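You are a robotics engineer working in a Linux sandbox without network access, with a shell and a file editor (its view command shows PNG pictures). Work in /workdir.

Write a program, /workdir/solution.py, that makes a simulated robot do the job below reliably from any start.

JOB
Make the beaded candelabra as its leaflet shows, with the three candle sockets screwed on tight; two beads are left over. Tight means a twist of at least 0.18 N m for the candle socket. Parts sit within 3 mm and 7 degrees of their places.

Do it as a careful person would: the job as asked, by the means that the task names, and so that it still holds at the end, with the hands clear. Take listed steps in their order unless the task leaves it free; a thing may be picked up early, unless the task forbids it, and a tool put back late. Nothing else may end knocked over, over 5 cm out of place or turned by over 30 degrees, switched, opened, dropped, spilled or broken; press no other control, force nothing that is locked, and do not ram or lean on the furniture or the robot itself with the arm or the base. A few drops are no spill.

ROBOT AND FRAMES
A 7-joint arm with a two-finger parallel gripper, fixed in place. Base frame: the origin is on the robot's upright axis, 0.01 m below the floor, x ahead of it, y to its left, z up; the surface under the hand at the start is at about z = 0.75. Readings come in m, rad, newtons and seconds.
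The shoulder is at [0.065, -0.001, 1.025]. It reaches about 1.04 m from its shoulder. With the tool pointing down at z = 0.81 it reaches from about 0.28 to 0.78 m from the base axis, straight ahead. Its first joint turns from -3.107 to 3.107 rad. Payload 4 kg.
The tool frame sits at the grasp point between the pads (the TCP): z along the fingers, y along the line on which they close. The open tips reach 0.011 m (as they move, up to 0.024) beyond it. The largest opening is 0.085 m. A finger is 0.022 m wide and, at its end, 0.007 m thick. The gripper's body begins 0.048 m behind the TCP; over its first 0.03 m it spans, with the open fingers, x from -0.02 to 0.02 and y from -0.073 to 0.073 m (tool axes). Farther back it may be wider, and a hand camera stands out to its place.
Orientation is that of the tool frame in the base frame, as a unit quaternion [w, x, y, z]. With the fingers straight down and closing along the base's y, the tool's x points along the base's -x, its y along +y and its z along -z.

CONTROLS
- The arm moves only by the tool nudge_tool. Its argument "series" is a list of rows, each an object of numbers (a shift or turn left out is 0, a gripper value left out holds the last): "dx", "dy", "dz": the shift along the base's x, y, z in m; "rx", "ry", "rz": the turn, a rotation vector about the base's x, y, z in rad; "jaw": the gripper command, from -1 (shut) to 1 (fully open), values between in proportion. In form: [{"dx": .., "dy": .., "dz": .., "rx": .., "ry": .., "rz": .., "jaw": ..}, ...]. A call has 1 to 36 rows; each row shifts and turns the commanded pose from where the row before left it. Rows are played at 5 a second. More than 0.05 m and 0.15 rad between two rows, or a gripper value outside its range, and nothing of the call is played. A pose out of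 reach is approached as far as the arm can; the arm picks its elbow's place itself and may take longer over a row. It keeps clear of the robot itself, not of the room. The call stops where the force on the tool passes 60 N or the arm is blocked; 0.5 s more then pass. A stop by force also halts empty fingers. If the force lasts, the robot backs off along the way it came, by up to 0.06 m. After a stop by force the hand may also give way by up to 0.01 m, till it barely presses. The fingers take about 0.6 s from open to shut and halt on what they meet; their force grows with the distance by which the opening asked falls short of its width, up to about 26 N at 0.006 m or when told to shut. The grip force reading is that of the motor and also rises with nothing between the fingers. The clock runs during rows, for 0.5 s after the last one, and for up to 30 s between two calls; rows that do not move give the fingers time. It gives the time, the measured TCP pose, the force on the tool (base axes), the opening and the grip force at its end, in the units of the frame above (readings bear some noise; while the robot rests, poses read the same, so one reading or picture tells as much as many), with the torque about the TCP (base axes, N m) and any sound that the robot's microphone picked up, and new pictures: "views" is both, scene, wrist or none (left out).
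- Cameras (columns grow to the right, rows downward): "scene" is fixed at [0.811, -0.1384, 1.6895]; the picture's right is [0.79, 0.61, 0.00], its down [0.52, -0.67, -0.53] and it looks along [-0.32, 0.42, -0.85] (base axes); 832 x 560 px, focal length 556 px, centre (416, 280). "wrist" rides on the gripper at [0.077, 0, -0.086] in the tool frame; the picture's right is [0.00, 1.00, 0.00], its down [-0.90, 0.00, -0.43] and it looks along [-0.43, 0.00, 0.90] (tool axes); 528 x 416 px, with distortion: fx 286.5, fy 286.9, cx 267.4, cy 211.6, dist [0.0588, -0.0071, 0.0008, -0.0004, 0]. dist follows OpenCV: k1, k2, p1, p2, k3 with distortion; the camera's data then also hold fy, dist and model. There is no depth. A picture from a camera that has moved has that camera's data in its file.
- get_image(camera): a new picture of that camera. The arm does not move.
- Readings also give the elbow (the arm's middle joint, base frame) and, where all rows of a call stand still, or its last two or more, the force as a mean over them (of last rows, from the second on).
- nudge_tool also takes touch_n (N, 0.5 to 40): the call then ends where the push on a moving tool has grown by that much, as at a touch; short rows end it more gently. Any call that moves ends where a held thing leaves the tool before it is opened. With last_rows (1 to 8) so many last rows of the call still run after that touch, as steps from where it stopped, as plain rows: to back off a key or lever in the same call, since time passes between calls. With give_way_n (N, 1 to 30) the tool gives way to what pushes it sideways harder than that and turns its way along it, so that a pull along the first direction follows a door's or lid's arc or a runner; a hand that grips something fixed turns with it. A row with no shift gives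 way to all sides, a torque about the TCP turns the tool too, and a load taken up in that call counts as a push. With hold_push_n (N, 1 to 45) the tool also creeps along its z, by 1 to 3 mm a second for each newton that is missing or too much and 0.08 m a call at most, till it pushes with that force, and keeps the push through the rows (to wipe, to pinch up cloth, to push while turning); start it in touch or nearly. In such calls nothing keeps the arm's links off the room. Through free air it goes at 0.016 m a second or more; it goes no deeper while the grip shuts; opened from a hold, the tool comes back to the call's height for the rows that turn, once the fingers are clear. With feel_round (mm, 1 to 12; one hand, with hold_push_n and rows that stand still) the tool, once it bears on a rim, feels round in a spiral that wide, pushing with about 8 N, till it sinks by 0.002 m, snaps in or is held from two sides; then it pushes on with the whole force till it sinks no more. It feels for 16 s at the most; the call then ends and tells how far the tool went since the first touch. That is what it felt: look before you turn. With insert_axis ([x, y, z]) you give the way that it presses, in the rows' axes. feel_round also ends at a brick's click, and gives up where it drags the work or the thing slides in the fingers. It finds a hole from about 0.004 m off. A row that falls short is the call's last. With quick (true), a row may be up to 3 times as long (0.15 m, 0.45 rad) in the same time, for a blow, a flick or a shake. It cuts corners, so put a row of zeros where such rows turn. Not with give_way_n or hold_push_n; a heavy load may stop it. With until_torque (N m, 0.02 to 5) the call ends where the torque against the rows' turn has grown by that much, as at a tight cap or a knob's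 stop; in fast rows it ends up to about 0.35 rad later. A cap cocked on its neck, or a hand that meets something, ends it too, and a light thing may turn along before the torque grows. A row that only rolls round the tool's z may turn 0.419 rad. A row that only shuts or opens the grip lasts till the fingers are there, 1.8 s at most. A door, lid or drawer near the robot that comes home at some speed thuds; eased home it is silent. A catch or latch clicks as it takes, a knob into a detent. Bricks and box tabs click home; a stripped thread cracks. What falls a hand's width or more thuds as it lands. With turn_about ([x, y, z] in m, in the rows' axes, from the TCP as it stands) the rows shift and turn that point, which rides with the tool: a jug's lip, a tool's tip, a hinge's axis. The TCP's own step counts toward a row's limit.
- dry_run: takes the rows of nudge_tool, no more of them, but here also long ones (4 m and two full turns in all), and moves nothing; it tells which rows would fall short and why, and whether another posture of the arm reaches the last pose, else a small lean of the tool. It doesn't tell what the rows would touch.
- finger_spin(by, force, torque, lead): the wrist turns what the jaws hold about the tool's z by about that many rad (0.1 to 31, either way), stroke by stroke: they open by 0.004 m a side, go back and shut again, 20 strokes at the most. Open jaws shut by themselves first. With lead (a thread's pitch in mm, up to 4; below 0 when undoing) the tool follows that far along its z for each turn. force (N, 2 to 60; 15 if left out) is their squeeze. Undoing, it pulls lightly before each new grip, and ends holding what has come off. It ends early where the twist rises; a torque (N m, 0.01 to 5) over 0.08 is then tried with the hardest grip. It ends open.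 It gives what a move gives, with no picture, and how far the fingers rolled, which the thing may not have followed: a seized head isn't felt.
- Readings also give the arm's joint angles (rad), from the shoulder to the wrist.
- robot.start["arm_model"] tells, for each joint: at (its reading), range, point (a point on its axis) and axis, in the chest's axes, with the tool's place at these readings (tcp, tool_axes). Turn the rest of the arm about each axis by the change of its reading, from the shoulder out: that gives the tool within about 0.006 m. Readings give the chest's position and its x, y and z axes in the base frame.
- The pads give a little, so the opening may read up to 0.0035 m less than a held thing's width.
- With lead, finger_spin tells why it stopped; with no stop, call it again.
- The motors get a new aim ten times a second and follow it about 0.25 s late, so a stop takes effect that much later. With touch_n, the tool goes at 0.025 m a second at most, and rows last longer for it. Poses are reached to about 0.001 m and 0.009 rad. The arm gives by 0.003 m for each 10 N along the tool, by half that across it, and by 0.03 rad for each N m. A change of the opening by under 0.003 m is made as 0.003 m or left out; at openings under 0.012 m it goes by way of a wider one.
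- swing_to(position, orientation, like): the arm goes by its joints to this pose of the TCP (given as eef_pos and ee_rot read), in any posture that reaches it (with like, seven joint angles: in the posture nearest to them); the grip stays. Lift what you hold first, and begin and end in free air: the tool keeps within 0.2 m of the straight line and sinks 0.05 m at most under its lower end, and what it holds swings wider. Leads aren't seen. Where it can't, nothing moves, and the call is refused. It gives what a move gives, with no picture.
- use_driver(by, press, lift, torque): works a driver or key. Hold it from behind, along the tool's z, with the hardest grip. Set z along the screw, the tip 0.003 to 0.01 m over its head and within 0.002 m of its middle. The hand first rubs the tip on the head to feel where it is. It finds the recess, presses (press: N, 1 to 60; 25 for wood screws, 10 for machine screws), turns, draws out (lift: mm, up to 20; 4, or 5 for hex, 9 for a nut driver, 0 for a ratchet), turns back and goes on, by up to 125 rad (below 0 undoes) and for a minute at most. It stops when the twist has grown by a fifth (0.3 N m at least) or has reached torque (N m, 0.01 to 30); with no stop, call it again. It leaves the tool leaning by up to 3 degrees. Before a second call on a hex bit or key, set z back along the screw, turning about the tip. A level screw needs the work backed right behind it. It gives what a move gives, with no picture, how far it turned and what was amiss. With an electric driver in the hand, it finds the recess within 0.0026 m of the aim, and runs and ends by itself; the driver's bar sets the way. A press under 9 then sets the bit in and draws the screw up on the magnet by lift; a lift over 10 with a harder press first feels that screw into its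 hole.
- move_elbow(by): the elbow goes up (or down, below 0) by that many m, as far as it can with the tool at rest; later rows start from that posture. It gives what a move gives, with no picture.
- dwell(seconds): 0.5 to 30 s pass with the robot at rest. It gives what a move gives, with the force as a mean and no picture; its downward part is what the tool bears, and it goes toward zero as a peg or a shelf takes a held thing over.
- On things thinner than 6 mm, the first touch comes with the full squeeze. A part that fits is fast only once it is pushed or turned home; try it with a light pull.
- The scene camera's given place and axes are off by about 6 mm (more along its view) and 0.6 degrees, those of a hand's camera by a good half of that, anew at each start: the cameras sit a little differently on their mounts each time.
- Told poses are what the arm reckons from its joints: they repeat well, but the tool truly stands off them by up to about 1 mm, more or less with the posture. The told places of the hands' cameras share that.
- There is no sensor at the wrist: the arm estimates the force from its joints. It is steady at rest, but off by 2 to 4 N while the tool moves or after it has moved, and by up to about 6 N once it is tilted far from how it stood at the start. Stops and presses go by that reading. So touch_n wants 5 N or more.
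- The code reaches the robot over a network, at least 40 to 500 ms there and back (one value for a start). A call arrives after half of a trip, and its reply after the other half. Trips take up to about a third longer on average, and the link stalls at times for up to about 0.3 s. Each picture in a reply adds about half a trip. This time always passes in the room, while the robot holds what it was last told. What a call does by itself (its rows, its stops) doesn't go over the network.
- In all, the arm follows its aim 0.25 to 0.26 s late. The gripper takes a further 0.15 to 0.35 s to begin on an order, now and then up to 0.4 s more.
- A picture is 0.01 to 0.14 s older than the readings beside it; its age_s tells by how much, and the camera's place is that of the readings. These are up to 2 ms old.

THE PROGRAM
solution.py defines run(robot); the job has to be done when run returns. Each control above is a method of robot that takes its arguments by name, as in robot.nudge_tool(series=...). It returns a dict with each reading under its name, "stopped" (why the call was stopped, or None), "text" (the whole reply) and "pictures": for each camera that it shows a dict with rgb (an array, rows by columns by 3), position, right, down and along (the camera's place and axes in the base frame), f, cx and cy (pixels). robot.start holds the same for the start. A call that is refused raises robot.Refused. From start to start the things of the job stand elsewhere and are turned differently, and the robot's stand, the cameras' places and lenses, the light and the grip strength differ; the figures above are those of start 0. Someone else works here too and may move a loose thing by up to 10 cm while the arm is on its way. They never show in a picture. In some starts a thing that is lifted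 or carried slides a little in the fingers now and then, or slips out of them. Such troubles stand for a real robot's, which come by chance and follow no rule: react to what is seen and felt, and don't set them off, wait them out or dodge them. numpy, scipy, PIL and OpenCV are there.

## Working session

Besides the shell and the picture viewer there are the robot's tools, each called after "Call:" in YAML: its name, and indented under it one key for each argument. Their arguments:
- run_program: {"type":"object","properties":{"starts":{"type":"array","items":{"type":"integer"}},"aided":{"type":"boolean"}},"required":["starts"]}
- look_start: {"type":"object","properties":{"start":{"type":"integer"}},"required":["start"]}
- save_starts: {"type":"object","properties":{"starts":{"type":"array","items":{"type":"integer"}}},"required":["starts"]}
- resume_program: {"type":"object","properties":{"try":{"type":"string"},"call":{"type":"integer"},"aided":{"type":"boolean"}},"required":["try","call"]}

Start 0 reads:
t: 0.0
eef_pos: [0.1117, 0.413, 1.0571]
ee_rot: [0.0, 0.0, 1.0, 0.0]
force: [0.0, 0.0, 0.0]
ft_torque: [0.0, 0.0, 0.0]
grip_width: 0.0852
gripper_force: 0.0
joint angles: [1.401, 0.262, -0.054, 1.517, 0.014, 1.363, 1.684]
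elbow: [0.0839, 0.106, 1.4309]
chest position: [-0.0001, -0.0, 1.0249]
chest axes: [[1.0, 0.0, 0.0], [0.0, 1.0, 0.0], [0.0, 0.0, 1.0]]
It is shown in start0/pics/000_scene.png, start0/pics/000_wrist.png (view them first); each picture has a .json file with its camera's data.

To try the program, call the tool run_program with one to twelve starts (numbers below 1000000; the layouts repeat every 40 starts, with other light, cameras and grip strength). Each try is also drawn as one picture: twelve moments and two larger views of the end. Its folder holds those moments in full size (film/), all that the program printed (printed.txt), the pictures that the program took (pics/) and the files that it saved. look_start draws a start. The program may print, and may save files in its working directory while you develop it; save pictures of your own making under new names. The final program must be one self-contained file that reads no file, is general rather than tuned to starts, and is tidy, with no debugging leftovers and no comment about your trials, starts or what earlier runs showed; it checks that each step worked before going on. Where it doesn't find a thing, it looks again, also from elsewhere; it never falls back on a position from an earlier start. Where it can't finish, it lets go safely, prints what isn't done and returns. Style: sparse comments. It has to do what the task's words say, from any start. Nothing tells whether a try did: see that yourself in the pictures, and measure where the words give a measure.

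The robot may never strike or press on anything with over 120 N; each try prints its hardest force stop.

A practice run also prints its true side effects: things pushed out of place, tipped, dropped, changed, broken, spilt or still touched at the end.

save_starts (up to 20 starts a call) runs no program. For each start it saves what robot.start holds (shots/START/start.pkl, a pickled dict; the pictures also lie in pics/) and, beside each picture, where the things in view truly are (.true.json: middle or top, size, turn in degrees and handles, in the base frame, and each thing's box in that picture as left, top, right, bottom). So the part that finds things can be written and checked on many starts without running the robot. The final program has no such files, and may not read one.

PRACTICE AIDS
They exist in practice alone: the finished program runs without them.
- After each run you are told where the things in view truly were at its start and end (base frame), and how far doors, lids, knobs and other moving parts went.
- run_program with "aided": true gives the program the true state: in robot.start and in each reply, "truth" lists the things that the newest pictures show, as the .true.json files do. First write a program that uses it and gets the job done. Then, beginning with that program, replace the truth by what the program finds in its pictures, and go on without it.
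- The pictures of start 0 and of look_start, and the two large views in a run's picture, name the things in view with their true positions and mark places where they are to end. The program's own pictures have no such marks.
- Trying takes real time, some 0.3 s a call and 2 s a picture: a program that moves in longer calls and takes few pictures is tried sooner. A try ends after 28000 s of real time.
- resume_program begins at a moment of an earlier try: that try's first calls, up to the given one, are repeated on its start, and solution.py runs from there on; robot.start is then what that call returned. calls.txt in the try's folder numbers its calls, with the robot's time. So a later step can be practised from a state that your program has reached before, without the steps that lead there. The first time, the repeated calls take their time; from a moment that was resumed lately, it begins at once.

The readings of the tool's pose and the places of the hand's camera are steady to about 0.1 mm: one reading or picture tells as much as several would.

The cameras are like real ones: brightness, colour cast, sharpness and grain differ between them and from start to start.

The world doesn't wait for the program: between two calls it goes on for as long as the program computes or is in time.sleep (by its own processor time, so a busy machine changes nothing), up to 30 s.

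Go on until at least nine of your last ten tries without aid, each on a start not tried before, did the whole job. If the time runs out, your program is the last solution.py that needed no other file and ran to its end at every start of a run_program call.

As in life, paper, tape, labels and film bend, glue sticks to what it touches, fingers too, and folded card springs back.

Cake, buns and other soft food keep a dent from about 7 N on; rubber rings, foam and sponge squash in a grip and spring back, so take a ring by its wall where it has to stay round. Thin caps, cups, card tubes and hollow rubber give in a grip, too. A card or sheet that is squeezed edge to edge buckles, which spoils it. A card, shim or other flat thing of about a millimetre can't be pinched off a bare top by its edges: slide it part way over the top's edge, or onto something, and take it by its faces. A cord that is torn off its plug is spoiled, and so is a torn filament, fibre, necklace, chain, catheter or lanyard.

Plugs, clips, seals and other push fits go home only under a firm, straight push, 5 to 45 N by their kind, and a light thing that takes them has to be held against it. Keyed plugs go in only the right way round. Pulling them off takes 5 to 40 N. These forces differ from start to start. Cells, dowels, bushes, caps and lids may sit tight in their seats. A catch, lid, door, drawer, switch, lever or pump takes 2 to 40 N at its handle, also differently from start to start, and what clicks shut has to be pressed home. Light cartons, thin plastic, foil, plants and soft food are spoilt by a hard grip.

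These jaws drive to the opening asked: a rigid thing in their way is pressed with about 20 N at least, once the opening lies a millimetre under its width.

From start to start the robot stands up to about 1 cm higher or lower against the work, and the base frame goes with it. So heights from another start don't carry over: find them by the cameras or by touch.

```bash
cd /workdir; ls -laR . | head -50; cat start0/pics/*.json; nproc; free -g; python3 -c "import cv2, scipy, numpy; print(cv2.__version__, scipy.__version__, numpy.__version__)"
```

```text
.:
total 16
drwxr-xr-x  4 agent agent 4096 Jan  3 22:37 .
drwxr-xr-x 22 root  root  4096 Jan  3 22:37 ..
drwxr-xr-x  2 agent agent 4096 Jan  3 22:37 pics
drwxr-xr-x  3 agent agent 4096 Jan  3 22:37 start0

./pics:
total 8
drwxr-xr-x 2 agent agent 4096 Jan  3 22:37 .
drwxr-xr-x 4 agent agent 4096 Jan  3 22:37 ..

./start0:
total 12
drwxr-xr-x 3 agent agent 4096 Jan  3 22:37 .
drwxr-xr-x 4 agent agent 4096 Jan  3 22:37 ..
drwxr-xr-x 2 agent agent 4096 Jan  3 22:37 pics

./start0/pics:
total 1016
drwxr-xr-x 2 agent agent   4096 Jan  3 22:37 .
drwxr-xr-x 3 agent agent   4096 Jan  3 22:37 ..
-rw-r--r-- 1 agent agent    195 Jan  1  1970 000_scene.json
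-rw-r--r-- 1 agent agent 676736 Jan  1  1970 000_scene.png
-rw-r--r-- 1 agent agent    272 Jan  1  1970 000_wrist.json
-rw-r--r-- 1 agent agent 341428 Jan  1  1970 000_wrist.png
{"position": [0.811, -0.1384, 1.6895], "right": [0.7924, 0.61, 0.0], "down": [0.5177, -0.6724, -0.5291], "along": [-0.3228, 0.4192, -0.8486], "f": 556.1, "cx": 416.0, "cy": 280.0, "age_s": 0.062}{"position": [0.036, 0.4132, 1.1432], "right": [-0.0024, 1.0, -0.0005], "down": [0.903, 0.0024, 0.4297], "along": [0.4297, 0.0005, -0.903], "f": 286.5, "cx": 267.4, "cy": 211.6, "fy": 286.9, "dist": [0.0588, -0.0071, 0.0008, -0.0004, 0], "model": "radial", "age_s": 0.051}2
               total        used        free      shared  buff/cache   available
Mem:               3           0           3           0           0           3
Swap:              0           0           0
4.12.0 1.16.1 2.3.5
```

View /workdir/start0/pics/000_scene.png

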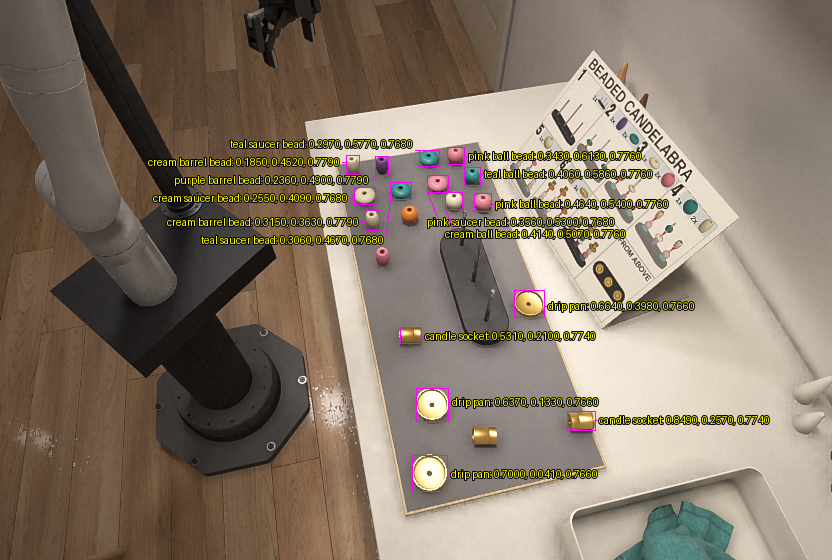

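View /workdir/start0/pics/000_wrist.png

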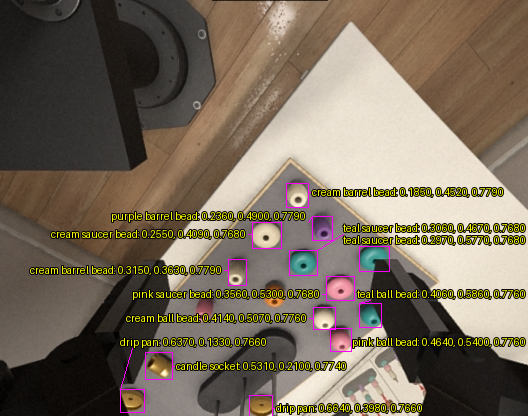

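Call:
save_starts:
  starts: [0,1,2,3,4,5,6,7,8,9,10,11,12,13,14,15,16,17,18,19]

```text
shots/0: start.pkl, pics/000_scene.true.json, pics/000_wrist.true.json
shots/1: start.pkl, pics/000_scene.true.json, pics/000_wrist.true.json
shots/2: start.pkl, pics/000_scene.true.json, pics/000_wrist.true.json
shots/3: start.pkl, pics/000_scene.true.json, pics/000_wrist.true.json
shots/4: start.pkl, pics/000_scene.true.json, pics/000_wrist.true.json
shots/5: start.pkl, pics/000_scene.true.json, pics/000_wrist.true.json
shots/6: start.pkl, pics/000_scene.true.json, pics/000_wrist.true.json
shots/7: start.pkl, pics/000_scene.true.json, pics/000_wrist.true.json
shots/8: start.pkl, pics/000_scene.true.json, pics/000_wrist.true.json
shots/9: start.pkl, pics/000_scene.true.json, pics/000_wrist.true.json
shots/10: start.pkl, pics/000_scene.true.json, pics/000_wrist.true.json
shots/11: start.pkl, pics/000_scene.true.json, pics/000_wrist.true.json
shots/12: start.pkl, pics/000_scene.true.json, pics/000_wrist.true.json
shots/13: start.pkl, pics/000_scene.true.json, pics/000_wrist.true.json
shots/14: start.pkl, pics/000_scene.true.json, pics/000_wrist.true.json
shots/15: start.pkl, pics/000_scene.true.json, pics/000_wrist.true.json
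shots/16: start.pkl, pics/000_scene.true.json, pics/000_wrist.true.json
shots/17: start.pkl, pics/000_scene.true.json, pics/000_wrist.true.json
shots/18: start.pkl, pics/000_scene.true.json, pics/000_wrist.true.json
shots/19: start.pkl, pics/000_scene.true.json, pics/000_wrist.true.json
```

Call:
save_starts:
  starts: [20,21,22,23,24,25,26,27,28,29,30,31,32,33,34,35,36,37,38,39]

```text
shots/20: start.pkl, pics/000_scene.true.json, pics/000_wrist.true.json
shots/21: start.pkl, pics/000_scene.true.json, pics/000_wrist.true.json
shots/22: start.pkl, pics/000_scene.true.json, pics/000_wrist.true.json
shots/23: start.pkl, pics/000_scene.true.json, pics/000_wrist.true.json
shots/24: start.pkl, pics/000_scene.true.json, pics/000_wrist.true.json
shots/25: start.pkl, pics/000_scene.true.json, pics/000_wrist.true.json
shots/26: start.pkl, pics/000_scene.true.json, pics/000_wrist.true.json
shots/27: start.pkl, pics/000_scene.true.json, pics/000_wrist.true.json
shots/28: start.pkl, pics/000_scene.true.json, pics/000_wrist.true.json
shots/29: start.pkl, pics/000_scene.true.json, pics/000_wrist.true.json
shots/30: start.pkl, pics/000_scene.true.json, pics/000_wrist.true.json
shots/31: start.pkl, pics/000_scene.true.json, pics/000_wrist.true.json
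shots/32: start.pkl, pics/000_scene.true.json, pics/000_wrist.true.json
shots/33: start.pkl, pics/000_scene.true.json, pics/000_wrist.true.json
shots/34: start.pkl, pics/000_scene.true.json, pics/000_wrist.true.json
shots/35: start.pkl, pics/000_scene.true.json, pics/000_wrist.true.json
shots/36: start.pkl, pics/000_scene.true.json, pics/000_wrist.true.json
shots/37: start.pkl, pics/000_scene.true.json, pics/000_wrist.true.json
shots/38: start.pkl, pics/000_scene.true.json, pics/000_wrist.true.json
shots/39: start.pkl, pics/000_scene.true.json, pics/000_wrist.true.json
```

```bash
cd /workdir; ls -la shots/0 shots/0/pics; cat shots/0/pics/000_scene.true.json; echo; python3 -c "
import pickle
d=pickle.load(open('shots/0/start.pkl','rb'))
for k,v in d.items():
    if k!='pictures': print(k,v)
for k,v in d['pictures'].items():
    print(k,{a:(b if a!='rgb' else b.shape) for a,b in v.items()})
"
```

```text
shots/0:
total 2024
drwxr-xr-x  3 agent agent    4096 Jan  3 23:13 .
drwxr-xr-x 42 agent agent    4096 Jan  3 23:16 ..
drwxr-xr-x  2 agent agent    4096 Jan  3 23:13 pics
-rw-r--r--  1 agent agent 2059495 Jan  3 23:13 start.pkl

shots/0/pics:
total 1012
drwxr-xr-x 2 agent agent   4096 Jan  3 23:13 .
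drwxr-xr-x 3 agent agent   4096 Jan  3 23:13 ..
-rw-r--r-- 1 agent agent    195 Jan  1  1970 000_scene.json
-rw-r--r-- 1 agent agent 676107 Jan  1  1970 000_scene.png
-rw-r--r-- 1 agent agent   2827 Jan  1  1970 000_scene.true.json
-rw-r--r-- 1 agent agent    272 Jan  1  1970 000_wrist.json
-rw-r--r-- 1 agent agent 331546 Jan  1  1970 000_wrist.png
-rw-r--r-- 1 agent agent   2740 Jan  1  1970 000_wrist.true.json
{"time_s": 0.0, "things": [{"name": "teal saucer bead", "centre": [0.297, 0.577, 0.768], "size": [0.044, 0.042, 0.017], "yaw": -40.0, "tilt": 0, "foot_top_z": [0.76, 0.777], "box": [419, 150, 439, 166]}, {"name": "pink ball bead", "centre": [0.464, 0.54, 0.776], "size": [0.036, 0.034, 0.032], "yaw": -40.0, "tilt": 0, "foot_top_z": [0.76, 0.792], "box": [474, 193, 491, 211]}, {"name": "cream barrel bead", "centre": [0.185, 0.452, 0.779], "size": [0.028, 0.027, 0.038], "yaw": 152.0, "tilt": 0, "foot_top_z": [0.76, 0.798], "box": [346, 155, 359, 174]}, {"name": "drip pan", "centre": [0.664, 0.398, 0.766], "size": [0.054, 0.054, 0.012], "yaw": -11.0, "tilt": 0, "foot_top_z": [0.76, 0.772], "box": [514, 290, 544, 317]}, {"name": "purple barrel bead", "centre": [0.236, 0.49, 0.779], "size": [0.028, 0.027, 0.038], "yaw": 157.0, "tilt": 0, "foot_top_z": [0.76, 0.798], "box": [375, 156, 388, 175]}, {"name": "cream saucer bead", "centre": [0.255, 0.409, 0.768], "size": [0.044, 0.042, 0.017], "yaw": -40.0, "tilt": 0, "foot_top_z": [0.76, 0.777], "box": [354, 187, 375, 204]}, {"name": "teal ball bead", "centre": [0.406, 0.586, 0.776], "size": [0.036, 0.034, 0.032], "yaw": -40.0, "tilt": 0, "foot_top_z": [0.76, 0.792], "box": [464, 167, 480, 185]}, {"name": "pink saucer bead", "centre": [0.356, 0.53, 0.768], "size": [0.044, 0.042, 0.017], "yaw": -40.0, "tilt": 0, "foot_top_z":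 [0.76, 0.777], "box": [427, 175, 448, 192]}, {"name": "cream ball bead", "centre": [0.414, 0.507, 0.776], "size": [0.036, 0.034, 0.032], "yaw": -128.0, "tilt": 0, "foot_top_z": [0.76, 0.792], "box": [445, 192, 462, 209]}, {"name": "drip pan", "centre": [0.7, 0.041, 0.766], "size": [0.054, 0.054, 0.012], "yaw": -97.0, "tilt": 0, "foot_top_z": [0.76, 0.772], "box": [412, 455, 447, 491]}, {"name": "teal saucer bead", "centre": [0.306, 0.467, 0.768], "size": [0.044, 0.042, 0.017], "yaw": -40.0, "tilt": 0, "foot_top_z": [0.76, 0.777], "box": [390, 182, 411, 199]}, {"name": "pink ball bead", "centre": [0.343, 0.613, 0.776], "size": [0.036, 0.034, 0.032], "yaw": 176.0, "tilt": 0, "foot_top_z": [0.76, 0.792], "box": [447, 147, 464, 164]}, {"name": "cream barrel bead", "centre": [0.315, 0.363, 0.779], "size": [0.028, 0.027, 0.038], "yaw": -40.0, "tilt": 0, "foot_top_z": [0.76, 0.798], "box": [365, 210, 379, 230]}, {"name": "drip pan", "centre": [0.637, 0.133, 0.766], "size": [0.054, 0.054, 0.012], "yaw": -132.0, "tilt": 0, "foot_top_z": [0.76, 0.772], "box": [416, 388, 448, 421]}, {"name": "candle socket", "centre": [0.849, 0.257, 0.774], "size": [0.028, 0.028, 0.037], "yaw": -139.0, "tilt": 89, "foot_top_z": [0.759, 0.788], "box": [567, 411, 595, 430]}, {"name": "candle socket", "centre": [0.531, 0.21, 0.774], "size": [0.028, 0.028, 0.037], "yaw": 40.0, "tilt": 89, "foot_top_z": [0.759, 0.788], "box": [400, 327, 421, 343]}]}
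stopped None
text t: 0.0
eef_pos: [0.1117, 0.413, 1.0571]
ee_rot: [0.0, 0.0, 1.0, 0.0]
force: [0.0, 0.0, 0.0]
ft_torque: [0.0, 0.0, 0.0]
grip_width: 0.0852
gripper_force: 0.0
joint angles: [1.401, 0.262, -0.054, 1.517, 0.014, 1.363, 1.684]
elbow: [0.0839, 0.106, 1.4309]
chest position: [-0.0001, -0.0, 1.0249]
chest axes: [[1.0, 0.0, 0.0], [0.0, 1.0, 0.0], [0.0, 0.0, 1.0]]
t 0.0
eef_pos [0.1117, 0.413, 1.0571]
ee_rot [0.0, 0.0, 1.0, 0.0]
force [0.0, 0.0, 0.0]
ft_torque [0.0, 0.0, 0.0]
grip_width 0.0852
gripper_force 0.0
joint angles [1.401, 0.262, -0.054, 1.517, 0.014, 1.363, 1.684]
elbow [0.0839, 0.106, 1.4309]
chest position [-0.0001, -0.0, 1.0249]
chest axes [[1.0, 0.0, 0.0], [0.0, 1.0, 0.0], [0.0, 0.0, 1.0]]
arm_model {'at': [1.4022, 0.2625, -0.05428, 1.51617, 0.01414, 1.36328, 1.68459], 'range': [[-3.05433, 3.05433], [-2.19911, 2.19911], [-3.05433, 3.05433], [0.03491, 2.53073], [-3.05433, 3.05433], [-2.04204, 2.04204], [-3.05433, 3.05433]], 'point': [[0.06, 0.0, -0.1284], [0.0653, -0.0009, 0.0], [0.0807, 0.0518, 0.2032], [0.0836, 0.1064, 0.4064], [0.1003, 0.3098, 0.3636], [0.1118, 0.4128, 0.3418], [0.1116, 0.4129, 0.1743]], 'axis': [[0.0, 0.0, 1.0], [-0.9858, 0.1678, 0.0], [-0.0435, -0.2558, -0.9657], [-0.9932, 0.1159, 0.0141], [-0.1105, -0.9723, 0.2059], [-0.9936, 0.113, 0.0002], [0.0002, -0.0002, 1.0]], 'slides': [False, False, False, False, False, False, False], 'tcp': [0.1116, 0.4129, 0.0323], 'tool_axes': [[-1.0, -0.0006, 0.0002], [-0.0006, 1.0, 0.0002], [-0.0002, 0.0002, -1.0]]}
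scene {'position': array([ 0.811 , -0.1384,  1.6895]), 'right': array([0.7924, 0.61  , 0.    ]), 'down': array([ 0.5177, -0.6724, -0.5291]), 'along': array([-0.3228,  0.4192, -0.8486]), 'f': 556.1, 'cx': 416.0, 'cy': 280.0, 'age_s': 0.062, 'rgb': (560, 832, 3)}
wrist {'position': array([0.036 , 0.4132, 1.1432]), 'right': array([-2.4e-03,  1.0e+00, -5.0e-04]), 'down': array([0.903 , 0.0024, 0.4297]), 'along': array([ 4.297e-01,  5.000e-04, -9.030e-01]), 'f': 286.5, 'cx': 267.4, 'cy': 211.6, 'fy': 286.9, 'dist': array([ 0.0588, -0.0071,  0.0008, -0.0004,  0.    ]), 'model': 'radial', 'age_s': 0.051, 'rgb': (416, 528, 3)}
```

```bash
cd /workdir; mkdir -p v; python3 -c "
import cv2, numpy as np
for g in range(10):
    ims=[cv2.imread(f'shots/{i}/pics/000_scene.png') for i in range(g*4,g*4+4)]
    cv2.imwrite(f'v/m{g}.jpg',np.vstack([np.hstack(ims[:2]),np.hstack(ims[2:])]),[1,92])
im=cv2.imread('shots/0/pics/000_scene.png')
cv2.imwrite('v/a.png',cv2.resize(im[40:360,330:750],None,fx=3.5,fy=3.5,interpolation=cv2.INTER_CUBIC))
"
```

```text
(no output)
```

View /workdir/v/a.png

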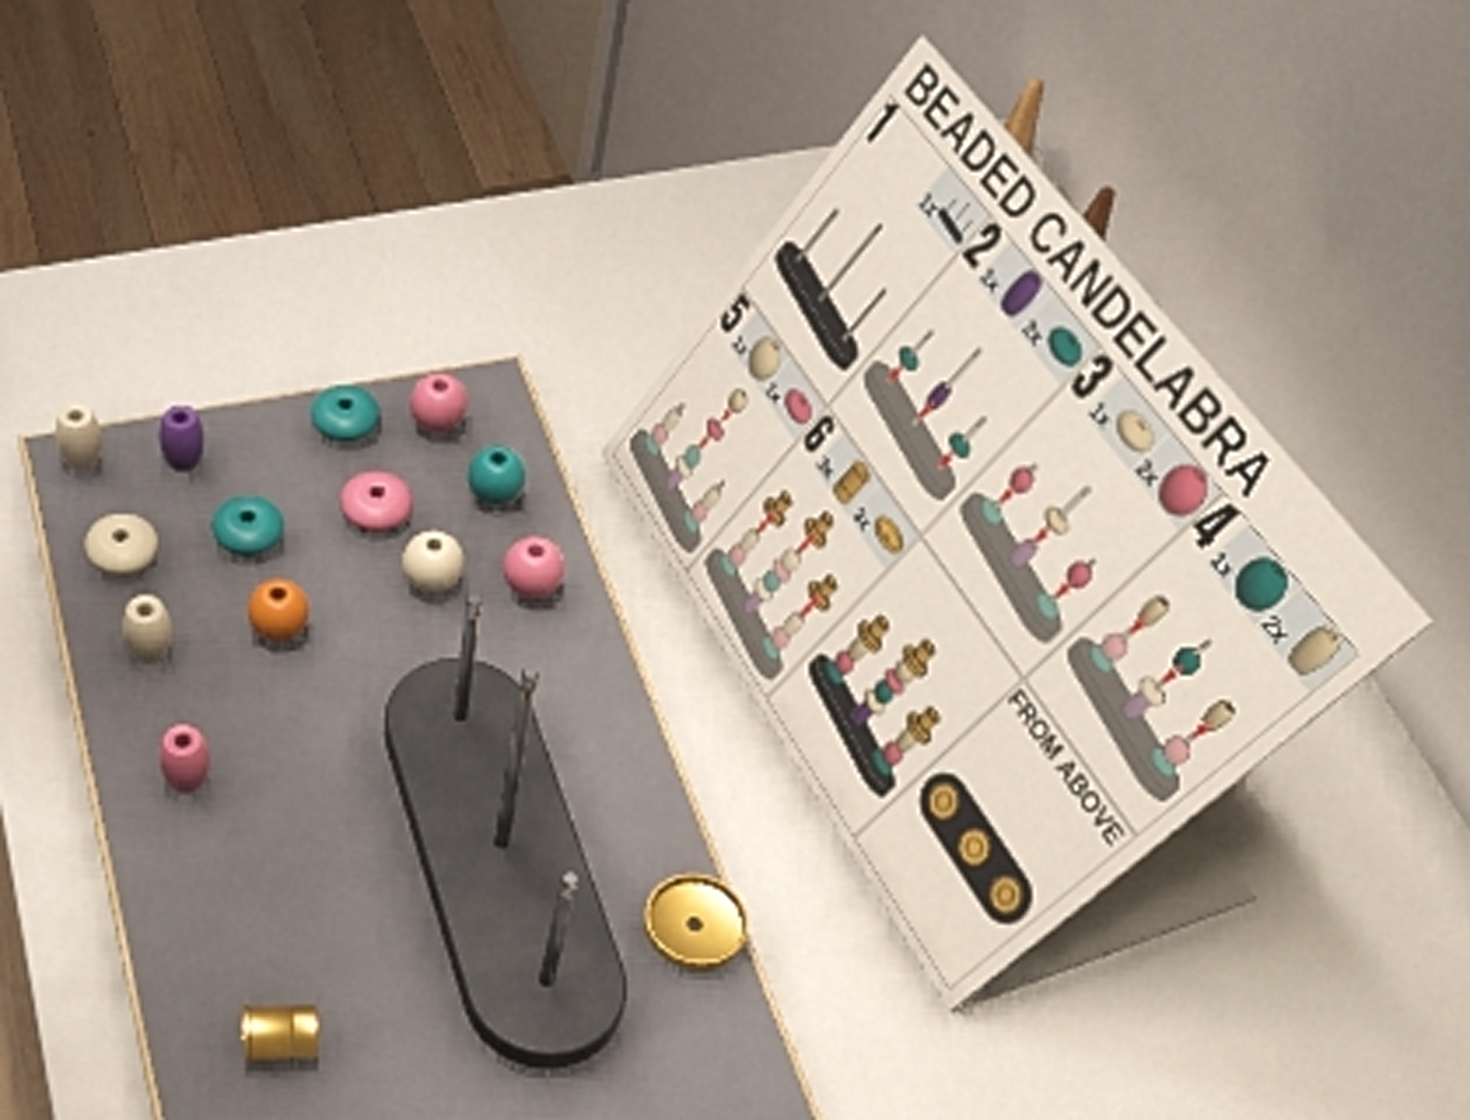

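View /workdir/v/m0.jpg

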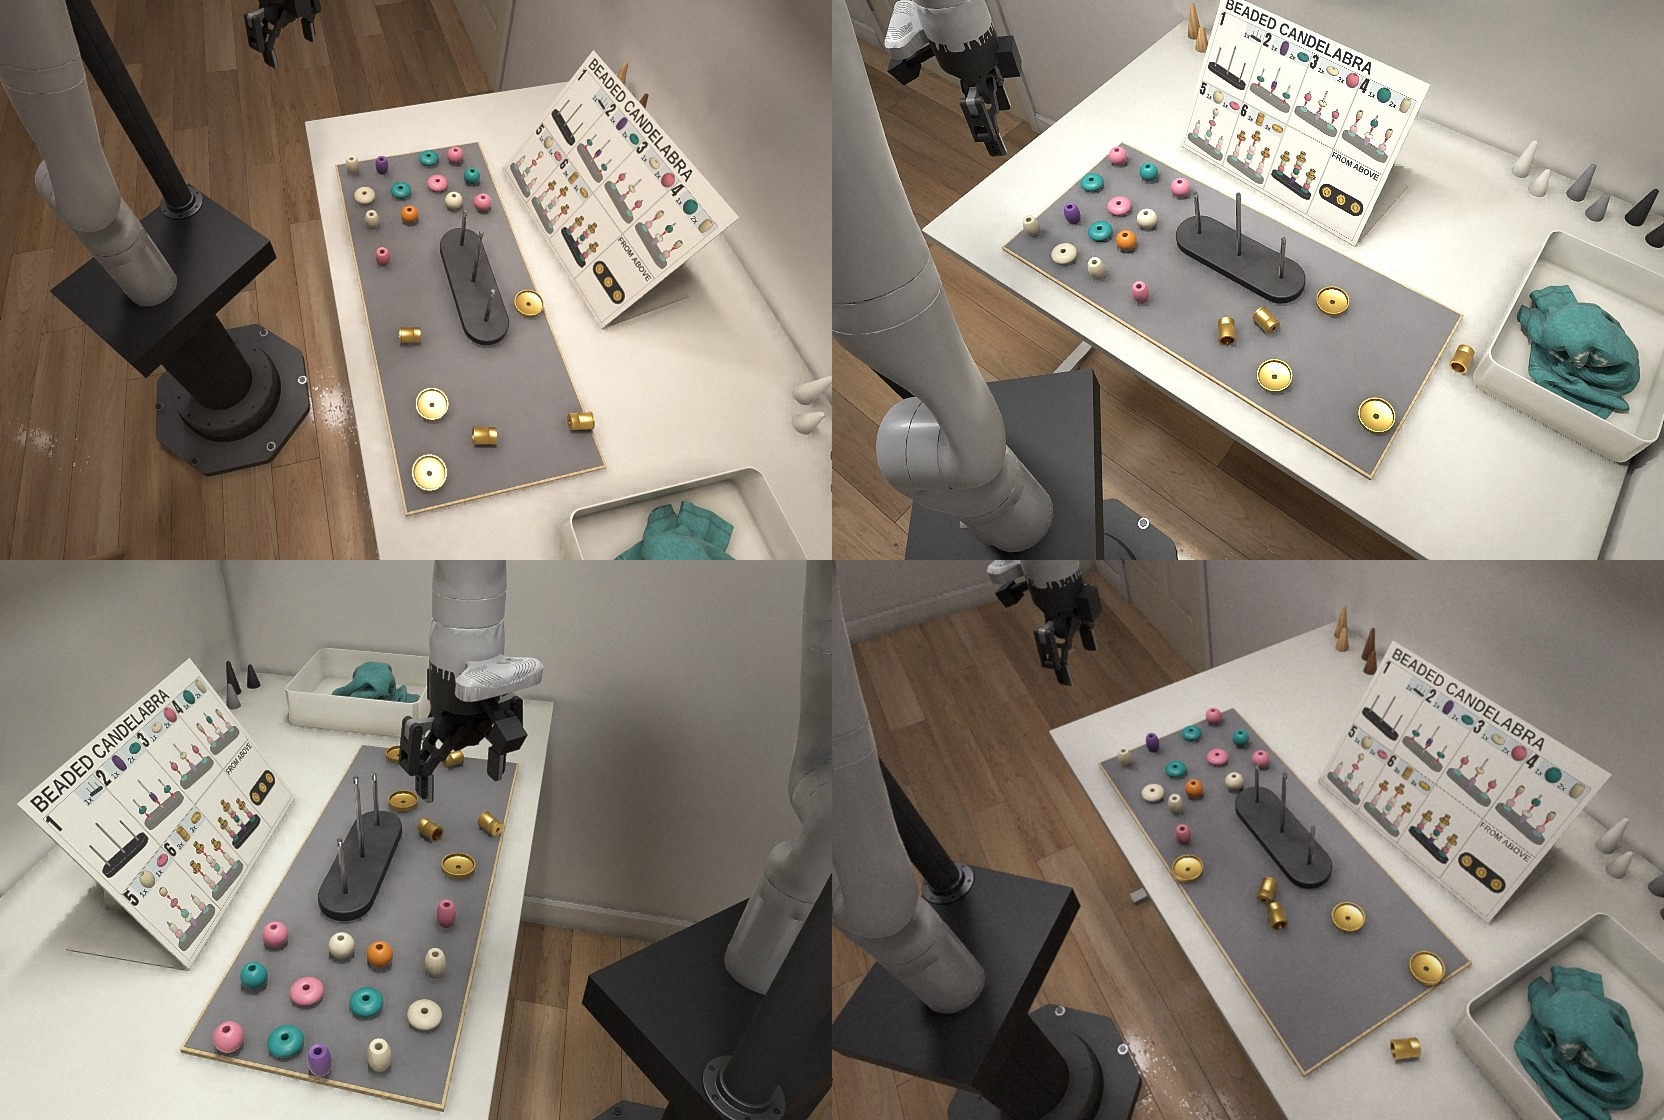

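View /workdir/v/m1.jpg

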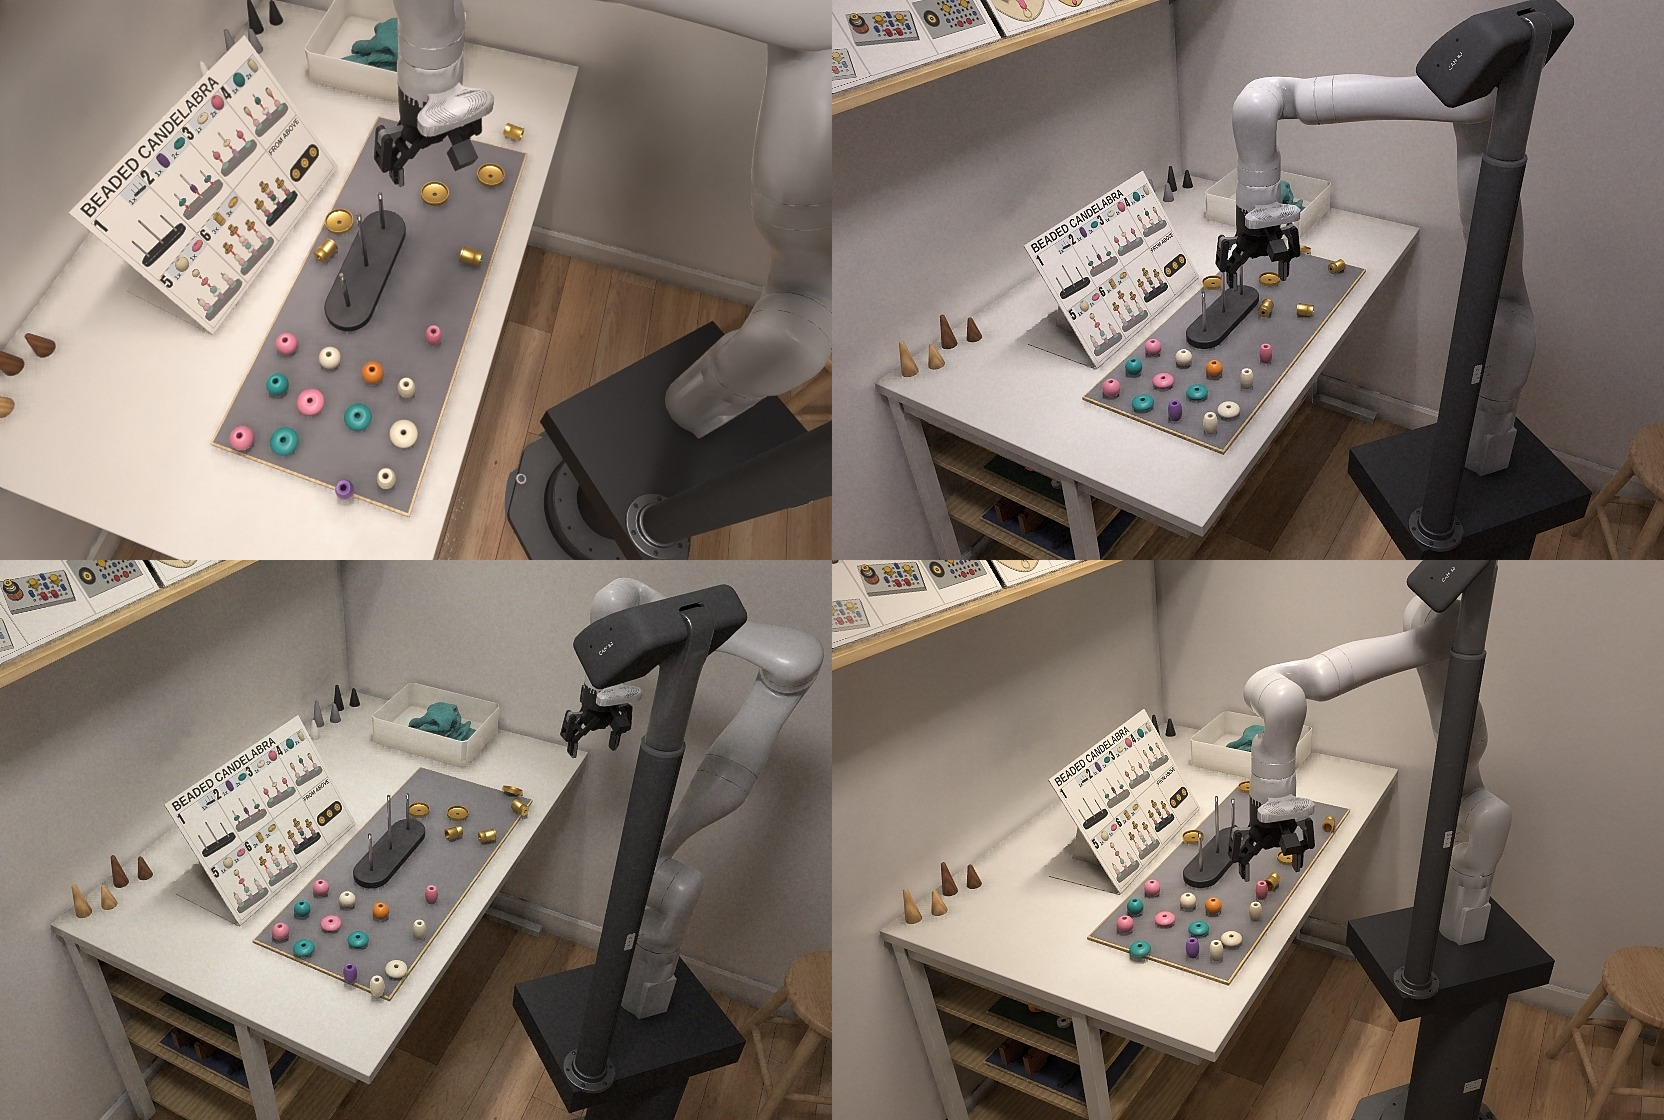

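```bash
cd /workdir; cat > t1.py <<'E'
import json,pickle,numpy as np
names=set()
for i in range(40):
    d=pickle.load(open(f'shots/{i}/start.pkl','rb'))
    T=[]
    for c in('scene','wrist'):
        for t in json.load(open(f'shots/{i}/pics/000_{c}.true.json'))['things']:
            if not any(u['centre']==t['centre'] for u in T): T.append(t)
    for t in T: names.add((t['name'],tuple(t['size'])))
    s=d['pictures']['scene'];w=d['pictures']['wrist']
    print(i,np.round(d['eef_pos'],2),np.round(d['ee_rot'],2),'cam',np.round(s['position'],2),s['f'],'dist' in s,w['f'],len(T),'sock',[(round(float(np.hypot(*t['centre'][:2])),2),t['foot_top_z'][0],t['tilt']) for t in T if 'socket' in t['name']],'pan',[(round(float(np.hypot(*t['centre'][:2])),2),t['tilt']) for t in T if 'pan' in t['name']],[(t['name'],t['tilt']) for t in T if 'bead' in t['name'] and t['tilt']>0])
print(sorted(names))
E
python3 t1.py;  python3 -c "
import cv2, numpy as np
for g in range(2):
    ims=[cv2.resize(cv2.imread(f'shots/{i}/pics/000_scene.png'),(500,336),interpolation=cv2.INTER_AREA) for i in range(8+g*16,24+g*16)]
    cv2.imwrite(f'v/m{g}.jpg',np.vstack([np.hstack(ims[k*4:k*4+4]) for k in range(4)]),[1,92])
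"
```

```text
0 [0.11 0.41 1.06] [0. 0. 1. 0.] cam [ 0.81 -0.14  1.69] 556.1 False 286.5 16 sock [(0.89, 0.759, 89), (0.57, 0.759, 89)] pan [(0.77, 0), (0.7, 0), (0.65, 0)] []
1 [0.11 0.42 1.07] [0. 0. 1. 0.] cam [ 0.33 -0.28  1.65] 637.2 False 286.5 16 sock [(0.51, 0.756, 89), (0.45, 0.756, 89)] pan [(0.62, 0), (0.58, 0), (0.47, 0)] []
2 [0.29 0.35 1.03] [ 0. -0.  1. -0.] cam [-0.23  0.68  1.44] 634.3 False 286.5 16 sock [(0.51, 0.759, 89), (0.58, 0.759, 89)] pan [(0.68, 0), (0.79, 0), (0.5, 0)] []
3 [0.16 0.43 1.06] [0. 0. 1. 0.] cam [ 0.61 -0.26  1.62] 588.5 False 286.5 16 sock [(0.58, 0.751, 89), (0.57, 0.751, 89)] pan [(0.7, 0), (0.8, 0), (0.46, 0)] []
4 [0.47 0.27 1.05] [0. 0. 1. 0.] cam [0.01 0.53 1.66] 587.8 False 286.5 16 sock [(0.5, 0.75, 89), (0.73, 0.75, 89)] pan [(0.74, 0), (0.61, 0), (0.65, 0)] []
5 [0.3  0.35 1.07] [0. 0. 1. 0.] cam [-0.75  0.77  1.77] 769.3 False 286.5 16 sock [(0.65, 0.753, 89), (0.59, 0.753, 89)] pan [(0.83, 0), (0.86, 22), (0.76, 0)] []
6 [ 0.46 -0.06  1.05] [0. 0. 1. 0.] cam [-0.72  0.7   1.9 ] 769.3 False 286.5 16 sock [(0.6, 0.742, 89), (0.66, 0.742, 89)] pan [(0.79, 0), (0.76, 27), (0.72, 0)] []
7 [-0.    0.46  1.04] [0. 0. 1. 0.] cam [-1.02  0.84  1.79] 769.3 False 286.5 16 sock [(0.54, 0.759, 89), (0.46, 0.759, 89)] pan [(0.72, 0), (0.8, 0), (0.48, 0)] []
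8 [0.09 0.46 1.01] [0. 0. 1. 0.] cam [ 0.32 -0.37  1.56] 712.1 False 286.5 16 sock [(0.7, 0.746, 89), (0.76, 0.746, 89)] pan [(0.82, 0), (0.68, 0), (0.6, 0)] []
9 [0.23 0.4  1.06] [ 0. -0.  1.  0.] cam [ 0.55 -0.44  1.64] 602.5 False 286.5 16 sock [(0.51, 0.752, 89), (0.75, 0.752, 89)] pan [(0.86, 0), (0.71, 0), (0.68, 0)] []
10 [0.4  0.27 1.1 ] [0. 0. 1. 0.] cam [ 0.58 -0.4   1.62] 750.9 False 286.5 16 sock [(0.57, 0.743, 89), (0.63, 0.743, 89)] pan [(0.84, 0), (0.87, 0), (0.7, 0)] []
11 [ 0.43 -0.15  1.1 ] [0. 0. 1. 0.] cam [-0.24  0.39  1.92] 769.3 False 286.5 16 sock [(0.6, 0.747, 89), (0.43, 0.747, 89)] pan [(0.61, 0), (0.77, 0), (0.68, 0)] []
12 [0.38 0.26 1.1 ] [0. 0. 1. 0.] cam [-0.1   0.5   1.64] 559.1 False 286.5 16 sock [(0.35, 0.748, 89), (0.62, 0.748, 89)] pan [(0.66, 0), (0.65, 27), (0.53, 0)] []
13 [0.45 0.14 1.06] [ 0. -0.  1.  0.] cam [-0.14  0.75  1.42] 625.2 False 286.5 16 sock [(0.73, 0.757, 89), (0.65, 0.757, 89)] pan [(0.76, 0), (0.86, 0), (0.57, 0)] []
14 [0.37 0.27 1.07] [0. 0. 1. 0.] cam [-0.23  0.41  1.5 ] 670.4 False 286.5 16 sock [(0.57, 0.752, 89), (0.48, 0.752, 89)] pan [(0.81, 0), (0.69, 22), (0.52, 0)] []
15 [0.45 0.1  1.08] [-0.  0.  1.  0.] cam [0.02 0.36 1.44] 666.5 False 286.5 16 sock [(0.77, 0.743, 89), (0.39, 0.743, 89)] pan [(0.69, 0), (0.73, 0), (0.54, 0)] []
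16 [0.21 0.41 1.06] [0. 0. 1. 0.] cam [-0.37  0.67  1.42] 685.6 False 286.5 16 sock [(0.58, 0.737, 89), (0.47, 0.737, 89)] pan [(0.66, 0), (0.54, 0), (0.43, 0)] [('pink ball bead', 80)]
17 [0.35 0.3  1.07] [0. 0. 1. 0.] cam [-0.19  0.46  1.5 ] 595.8 False 286.5 16 sock [(0.53, 0.747, 89), (0.52, 0.747, 89)] pan [(0.71, 0), (0.7, 27), (0.6, 0)] []
18 [0.45 0.1  1.08] [0. 0. 1. 0.] cam [-0.34  0.62  1.92] 769.3 False 286.5 16 sock [(0.7, 0.759, 89), (0.73, 0.759, 89)] pan [(0.52, 0), (0.8, 27), (0.52, 0)] []
19 [0.46 0.01 1.02] [0. 0. 1. 0.] cam [-0.34  0.47  1.48] 607.4 False 286.5 16 sock [(0.49, 0.755, 89), (0.51, 0.755, 89)] pan [(0.69, 0), (0.66, 20), (0.56, 0)] []
20 [0.46 0.05 1.03] [0. 0. 1. 0.] cam [ 0.17 -0.68  1.58] 724.3 False 286.5 16 sock [(0.81, 0.733, 89), (0.43, 0.743, 89)] pan [(0.7, 0), (0.74, 0), (0.54, 0)] []
21 [0.11 0.44 1.07] [0. 0. 1. 0.] cam [ 0.32 -0.48  1.53] 769.3 False 286.5 16 sock [(0.71, 0.758, 89), (0.56, 0.758, 89)] pan [(0.44, 0), (0.79, 25), (0.63, 0)] []
22 [ 0.46 -0.04  1.09] [0. 0. 1. 0.] cam [-0.22  0.61  1.8 ] 769.3 False 286.5 16 sock [(0.62, 0.741, 89), (0.41, 0.741, 89)] pan [(0.63, 0), (0.55, 0), (0.71, 0)] []
23 [ 0.41 -0.2   1.1 ] [0. 0. 1. 0.] cam [0.04 0.55 1.89] 769.3 False 286.5 16 sock [(0.39, 0.745, 89), (0.52, 0.745, 89)] pan [(0.76, 0), (0.64, 21), (0.58, 0)] []
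24 [0.41 0.19 1.05] [0. 0. 1. 0.] cam [-0.31  0.33  1.42] 745.5 False 286.5 16 sock [(0.75, 0.75, 89), (0.6, 0.75, 89)] pan [(0.55, 0), (0.83, 0), (0.67, 0)] []
25 [0.38 0.25 1.08] [0. 0. 1. 0.] cam [ 0.68 -0.24  1.68] 587.5 False 286.5 16 sock [(0.76, 0.744, 89), (0.64, 0.744, 89)] pan [(0.91, 0), (0.79, 0), (0.71, 0)] []
26 [ 0.46 -0.06  1.08] [0. 0. 1. 0.] cam [0.03 1.03 2.16] 769.3 False 286.5 16 sock [(0.48, 0.759, 89), (0.63, 0.759, 89)] pan [(0.6, 0), (0.54, 0), (0.74, 21)] []
27 [0.45 0.08 1.11] [0. 0. 1. 0.] cam [-0.25  0.52  1.4 ] 650.5 False 286.5 16 sock [(0.74, 0.756, 89), (0.51, 0.756, 89)] pan [(0.78, 0), (0.75, 29), (0.66, 0)] []
28 [0.46 0.03 1.08] [0. 0. 1. 0.] cam [-0.    0.71  1.79] 769.3 False 286.5 16 sock [(0.62, 0.743, 89), (0.54, 0.743, 89)] pan [(0.36, 0), (0.66, 0), (0.45, 0)] []
29 [0.3  0.34 1.02] [0. 0. 1. 0.] cam [ 0.5  -0.12  1.81] 728.8 False 286.5 16 sock [(0.63, 0.75, 89), (0.77, 0.75, 89)] pan [(0.91, 25), (0.91, 0), (0.55, 0)] []
30 [0.34 0.32 1.02] [0. 0. 1. 0.] cam [ 0.47 -0.43  1.54] 666.9 False 286.5 16 sock [(0.78, 0.756, 89), (0.74, 0.756, 89)] pan [(0.87, 26), (0.7, 0), (0.51, 0)] []
31 [ 0.46 -0.04  1.09] [0. 0. 1. 0.] cam [-0.4   0.63  1.76] 769.3 False 286.5 16 sock [(0.63, 0.749, 89), (0.55, 0.749, 0)] pan [(0.81, 21), (0.68, 0), (0.43, 0)] []
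32 [0.32 0.33 1.  ] [0. 0. 1. 0.] cam [-0.52  0.64  1.72] 769.3 False 286.5 16 sock [(0.65, 0.745, 89), (0.55, 0.745, 89)] pan [(0.61, 0), (0.73, 0), (0.38, 0)] [('cream barrel bead', 94)]
33 [ 0.45 -0.08  1.1 ] [0. 0. 1. 0.] cam [ 0.35 -0.7   1.65] 603.8 False 286.5 16 sock [(0.62, 0.753, 89), (0.48, 0.753, 89)] pan [(0.76, 0), (0.66, 0), (0.49, 0)] []
34 [0.44 0.14 1.08] [-0.  0.  1.  0.] cam [-0.1  -0.67  1.49] 769.3 False 286.5 16 sock [(0.48, 0.745, 89), (0.49, 0.745, 89)] pan [(0.69, 0), (0.64, 0), (0.59, 0)] []
35 [0.16 0.44 1.01] [0. 0. 1. 0.] cam [ 0.26 -0.26  1.62] 552.1 False 286.5 16 sock [(0.47, 0.743, 89), (0.4, 0.743, 89)] pan [(0.68, 0), (0.5, 0), (0.59, 0)] []
36 [0.19 0.32 1.1 ] [0. 0. 1. 0.] cam [ 0.64 -0.16  1.62] 622.0 False 286.5 16 sock [(0.56, 0.753, 89), (0.8, 0.753, 89)] pan [(0.43, 0), (0.73, 0), (0.46, 0)] []
37 [0.42 0.19 1.06] [0. 0. 1. 0.] cam [-0.11 -0.54  1.58] 726.4 False 286.5 16 sock [(0.48, 0.74, 89), (0.37, 0.74, 89)] pan [(0.74, 0), (0.67, 15), (0.6, 0)] []
38 [0.37 0.28 1.05] [0. 0. 1. 0.] cam [-0.38  0.43  1.37] 710.5 False 286.5 16 sock [(0.5, 0.757, 89), (0.57, 0.757, 89)] pan [(0.74, 0), (0.62, 0), (0.59, 0)] []
39 [ 0.31 -0.39  1.05] [0. 0. 1. 0.] cam [0.09 0.44 1.59] 580.3 False 286.5 16 sock [(0.7, 0.754, 89), (0.77, 0.754, 89)] pan [(0.5, 0), (0.79, 0), (0.57, 0)] []
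[('candle socket', (0.028, 0.028, 0.037)), ('cream ball bead', (0.036, 0.034, 0.032)), ('cream barrel bead', (0.028, 0.027, 0.038)), ('cream saucer bead', (0.044, 0.042, 0.017)), ('drip pan', (0.054, 0.054, 0.012)), ('pink ball bead', (0.036, 0.034, 0.032)), ('pink saucer bead', (0.044, 0.042, 0.017)), ('purple barrel bead', (0.028, 0.027, 0.038)), ('teal ball bead', (0.036, 0.034, 0.032)), ('teal saucer bead', (0.044, 0.042, 0.017))]
```

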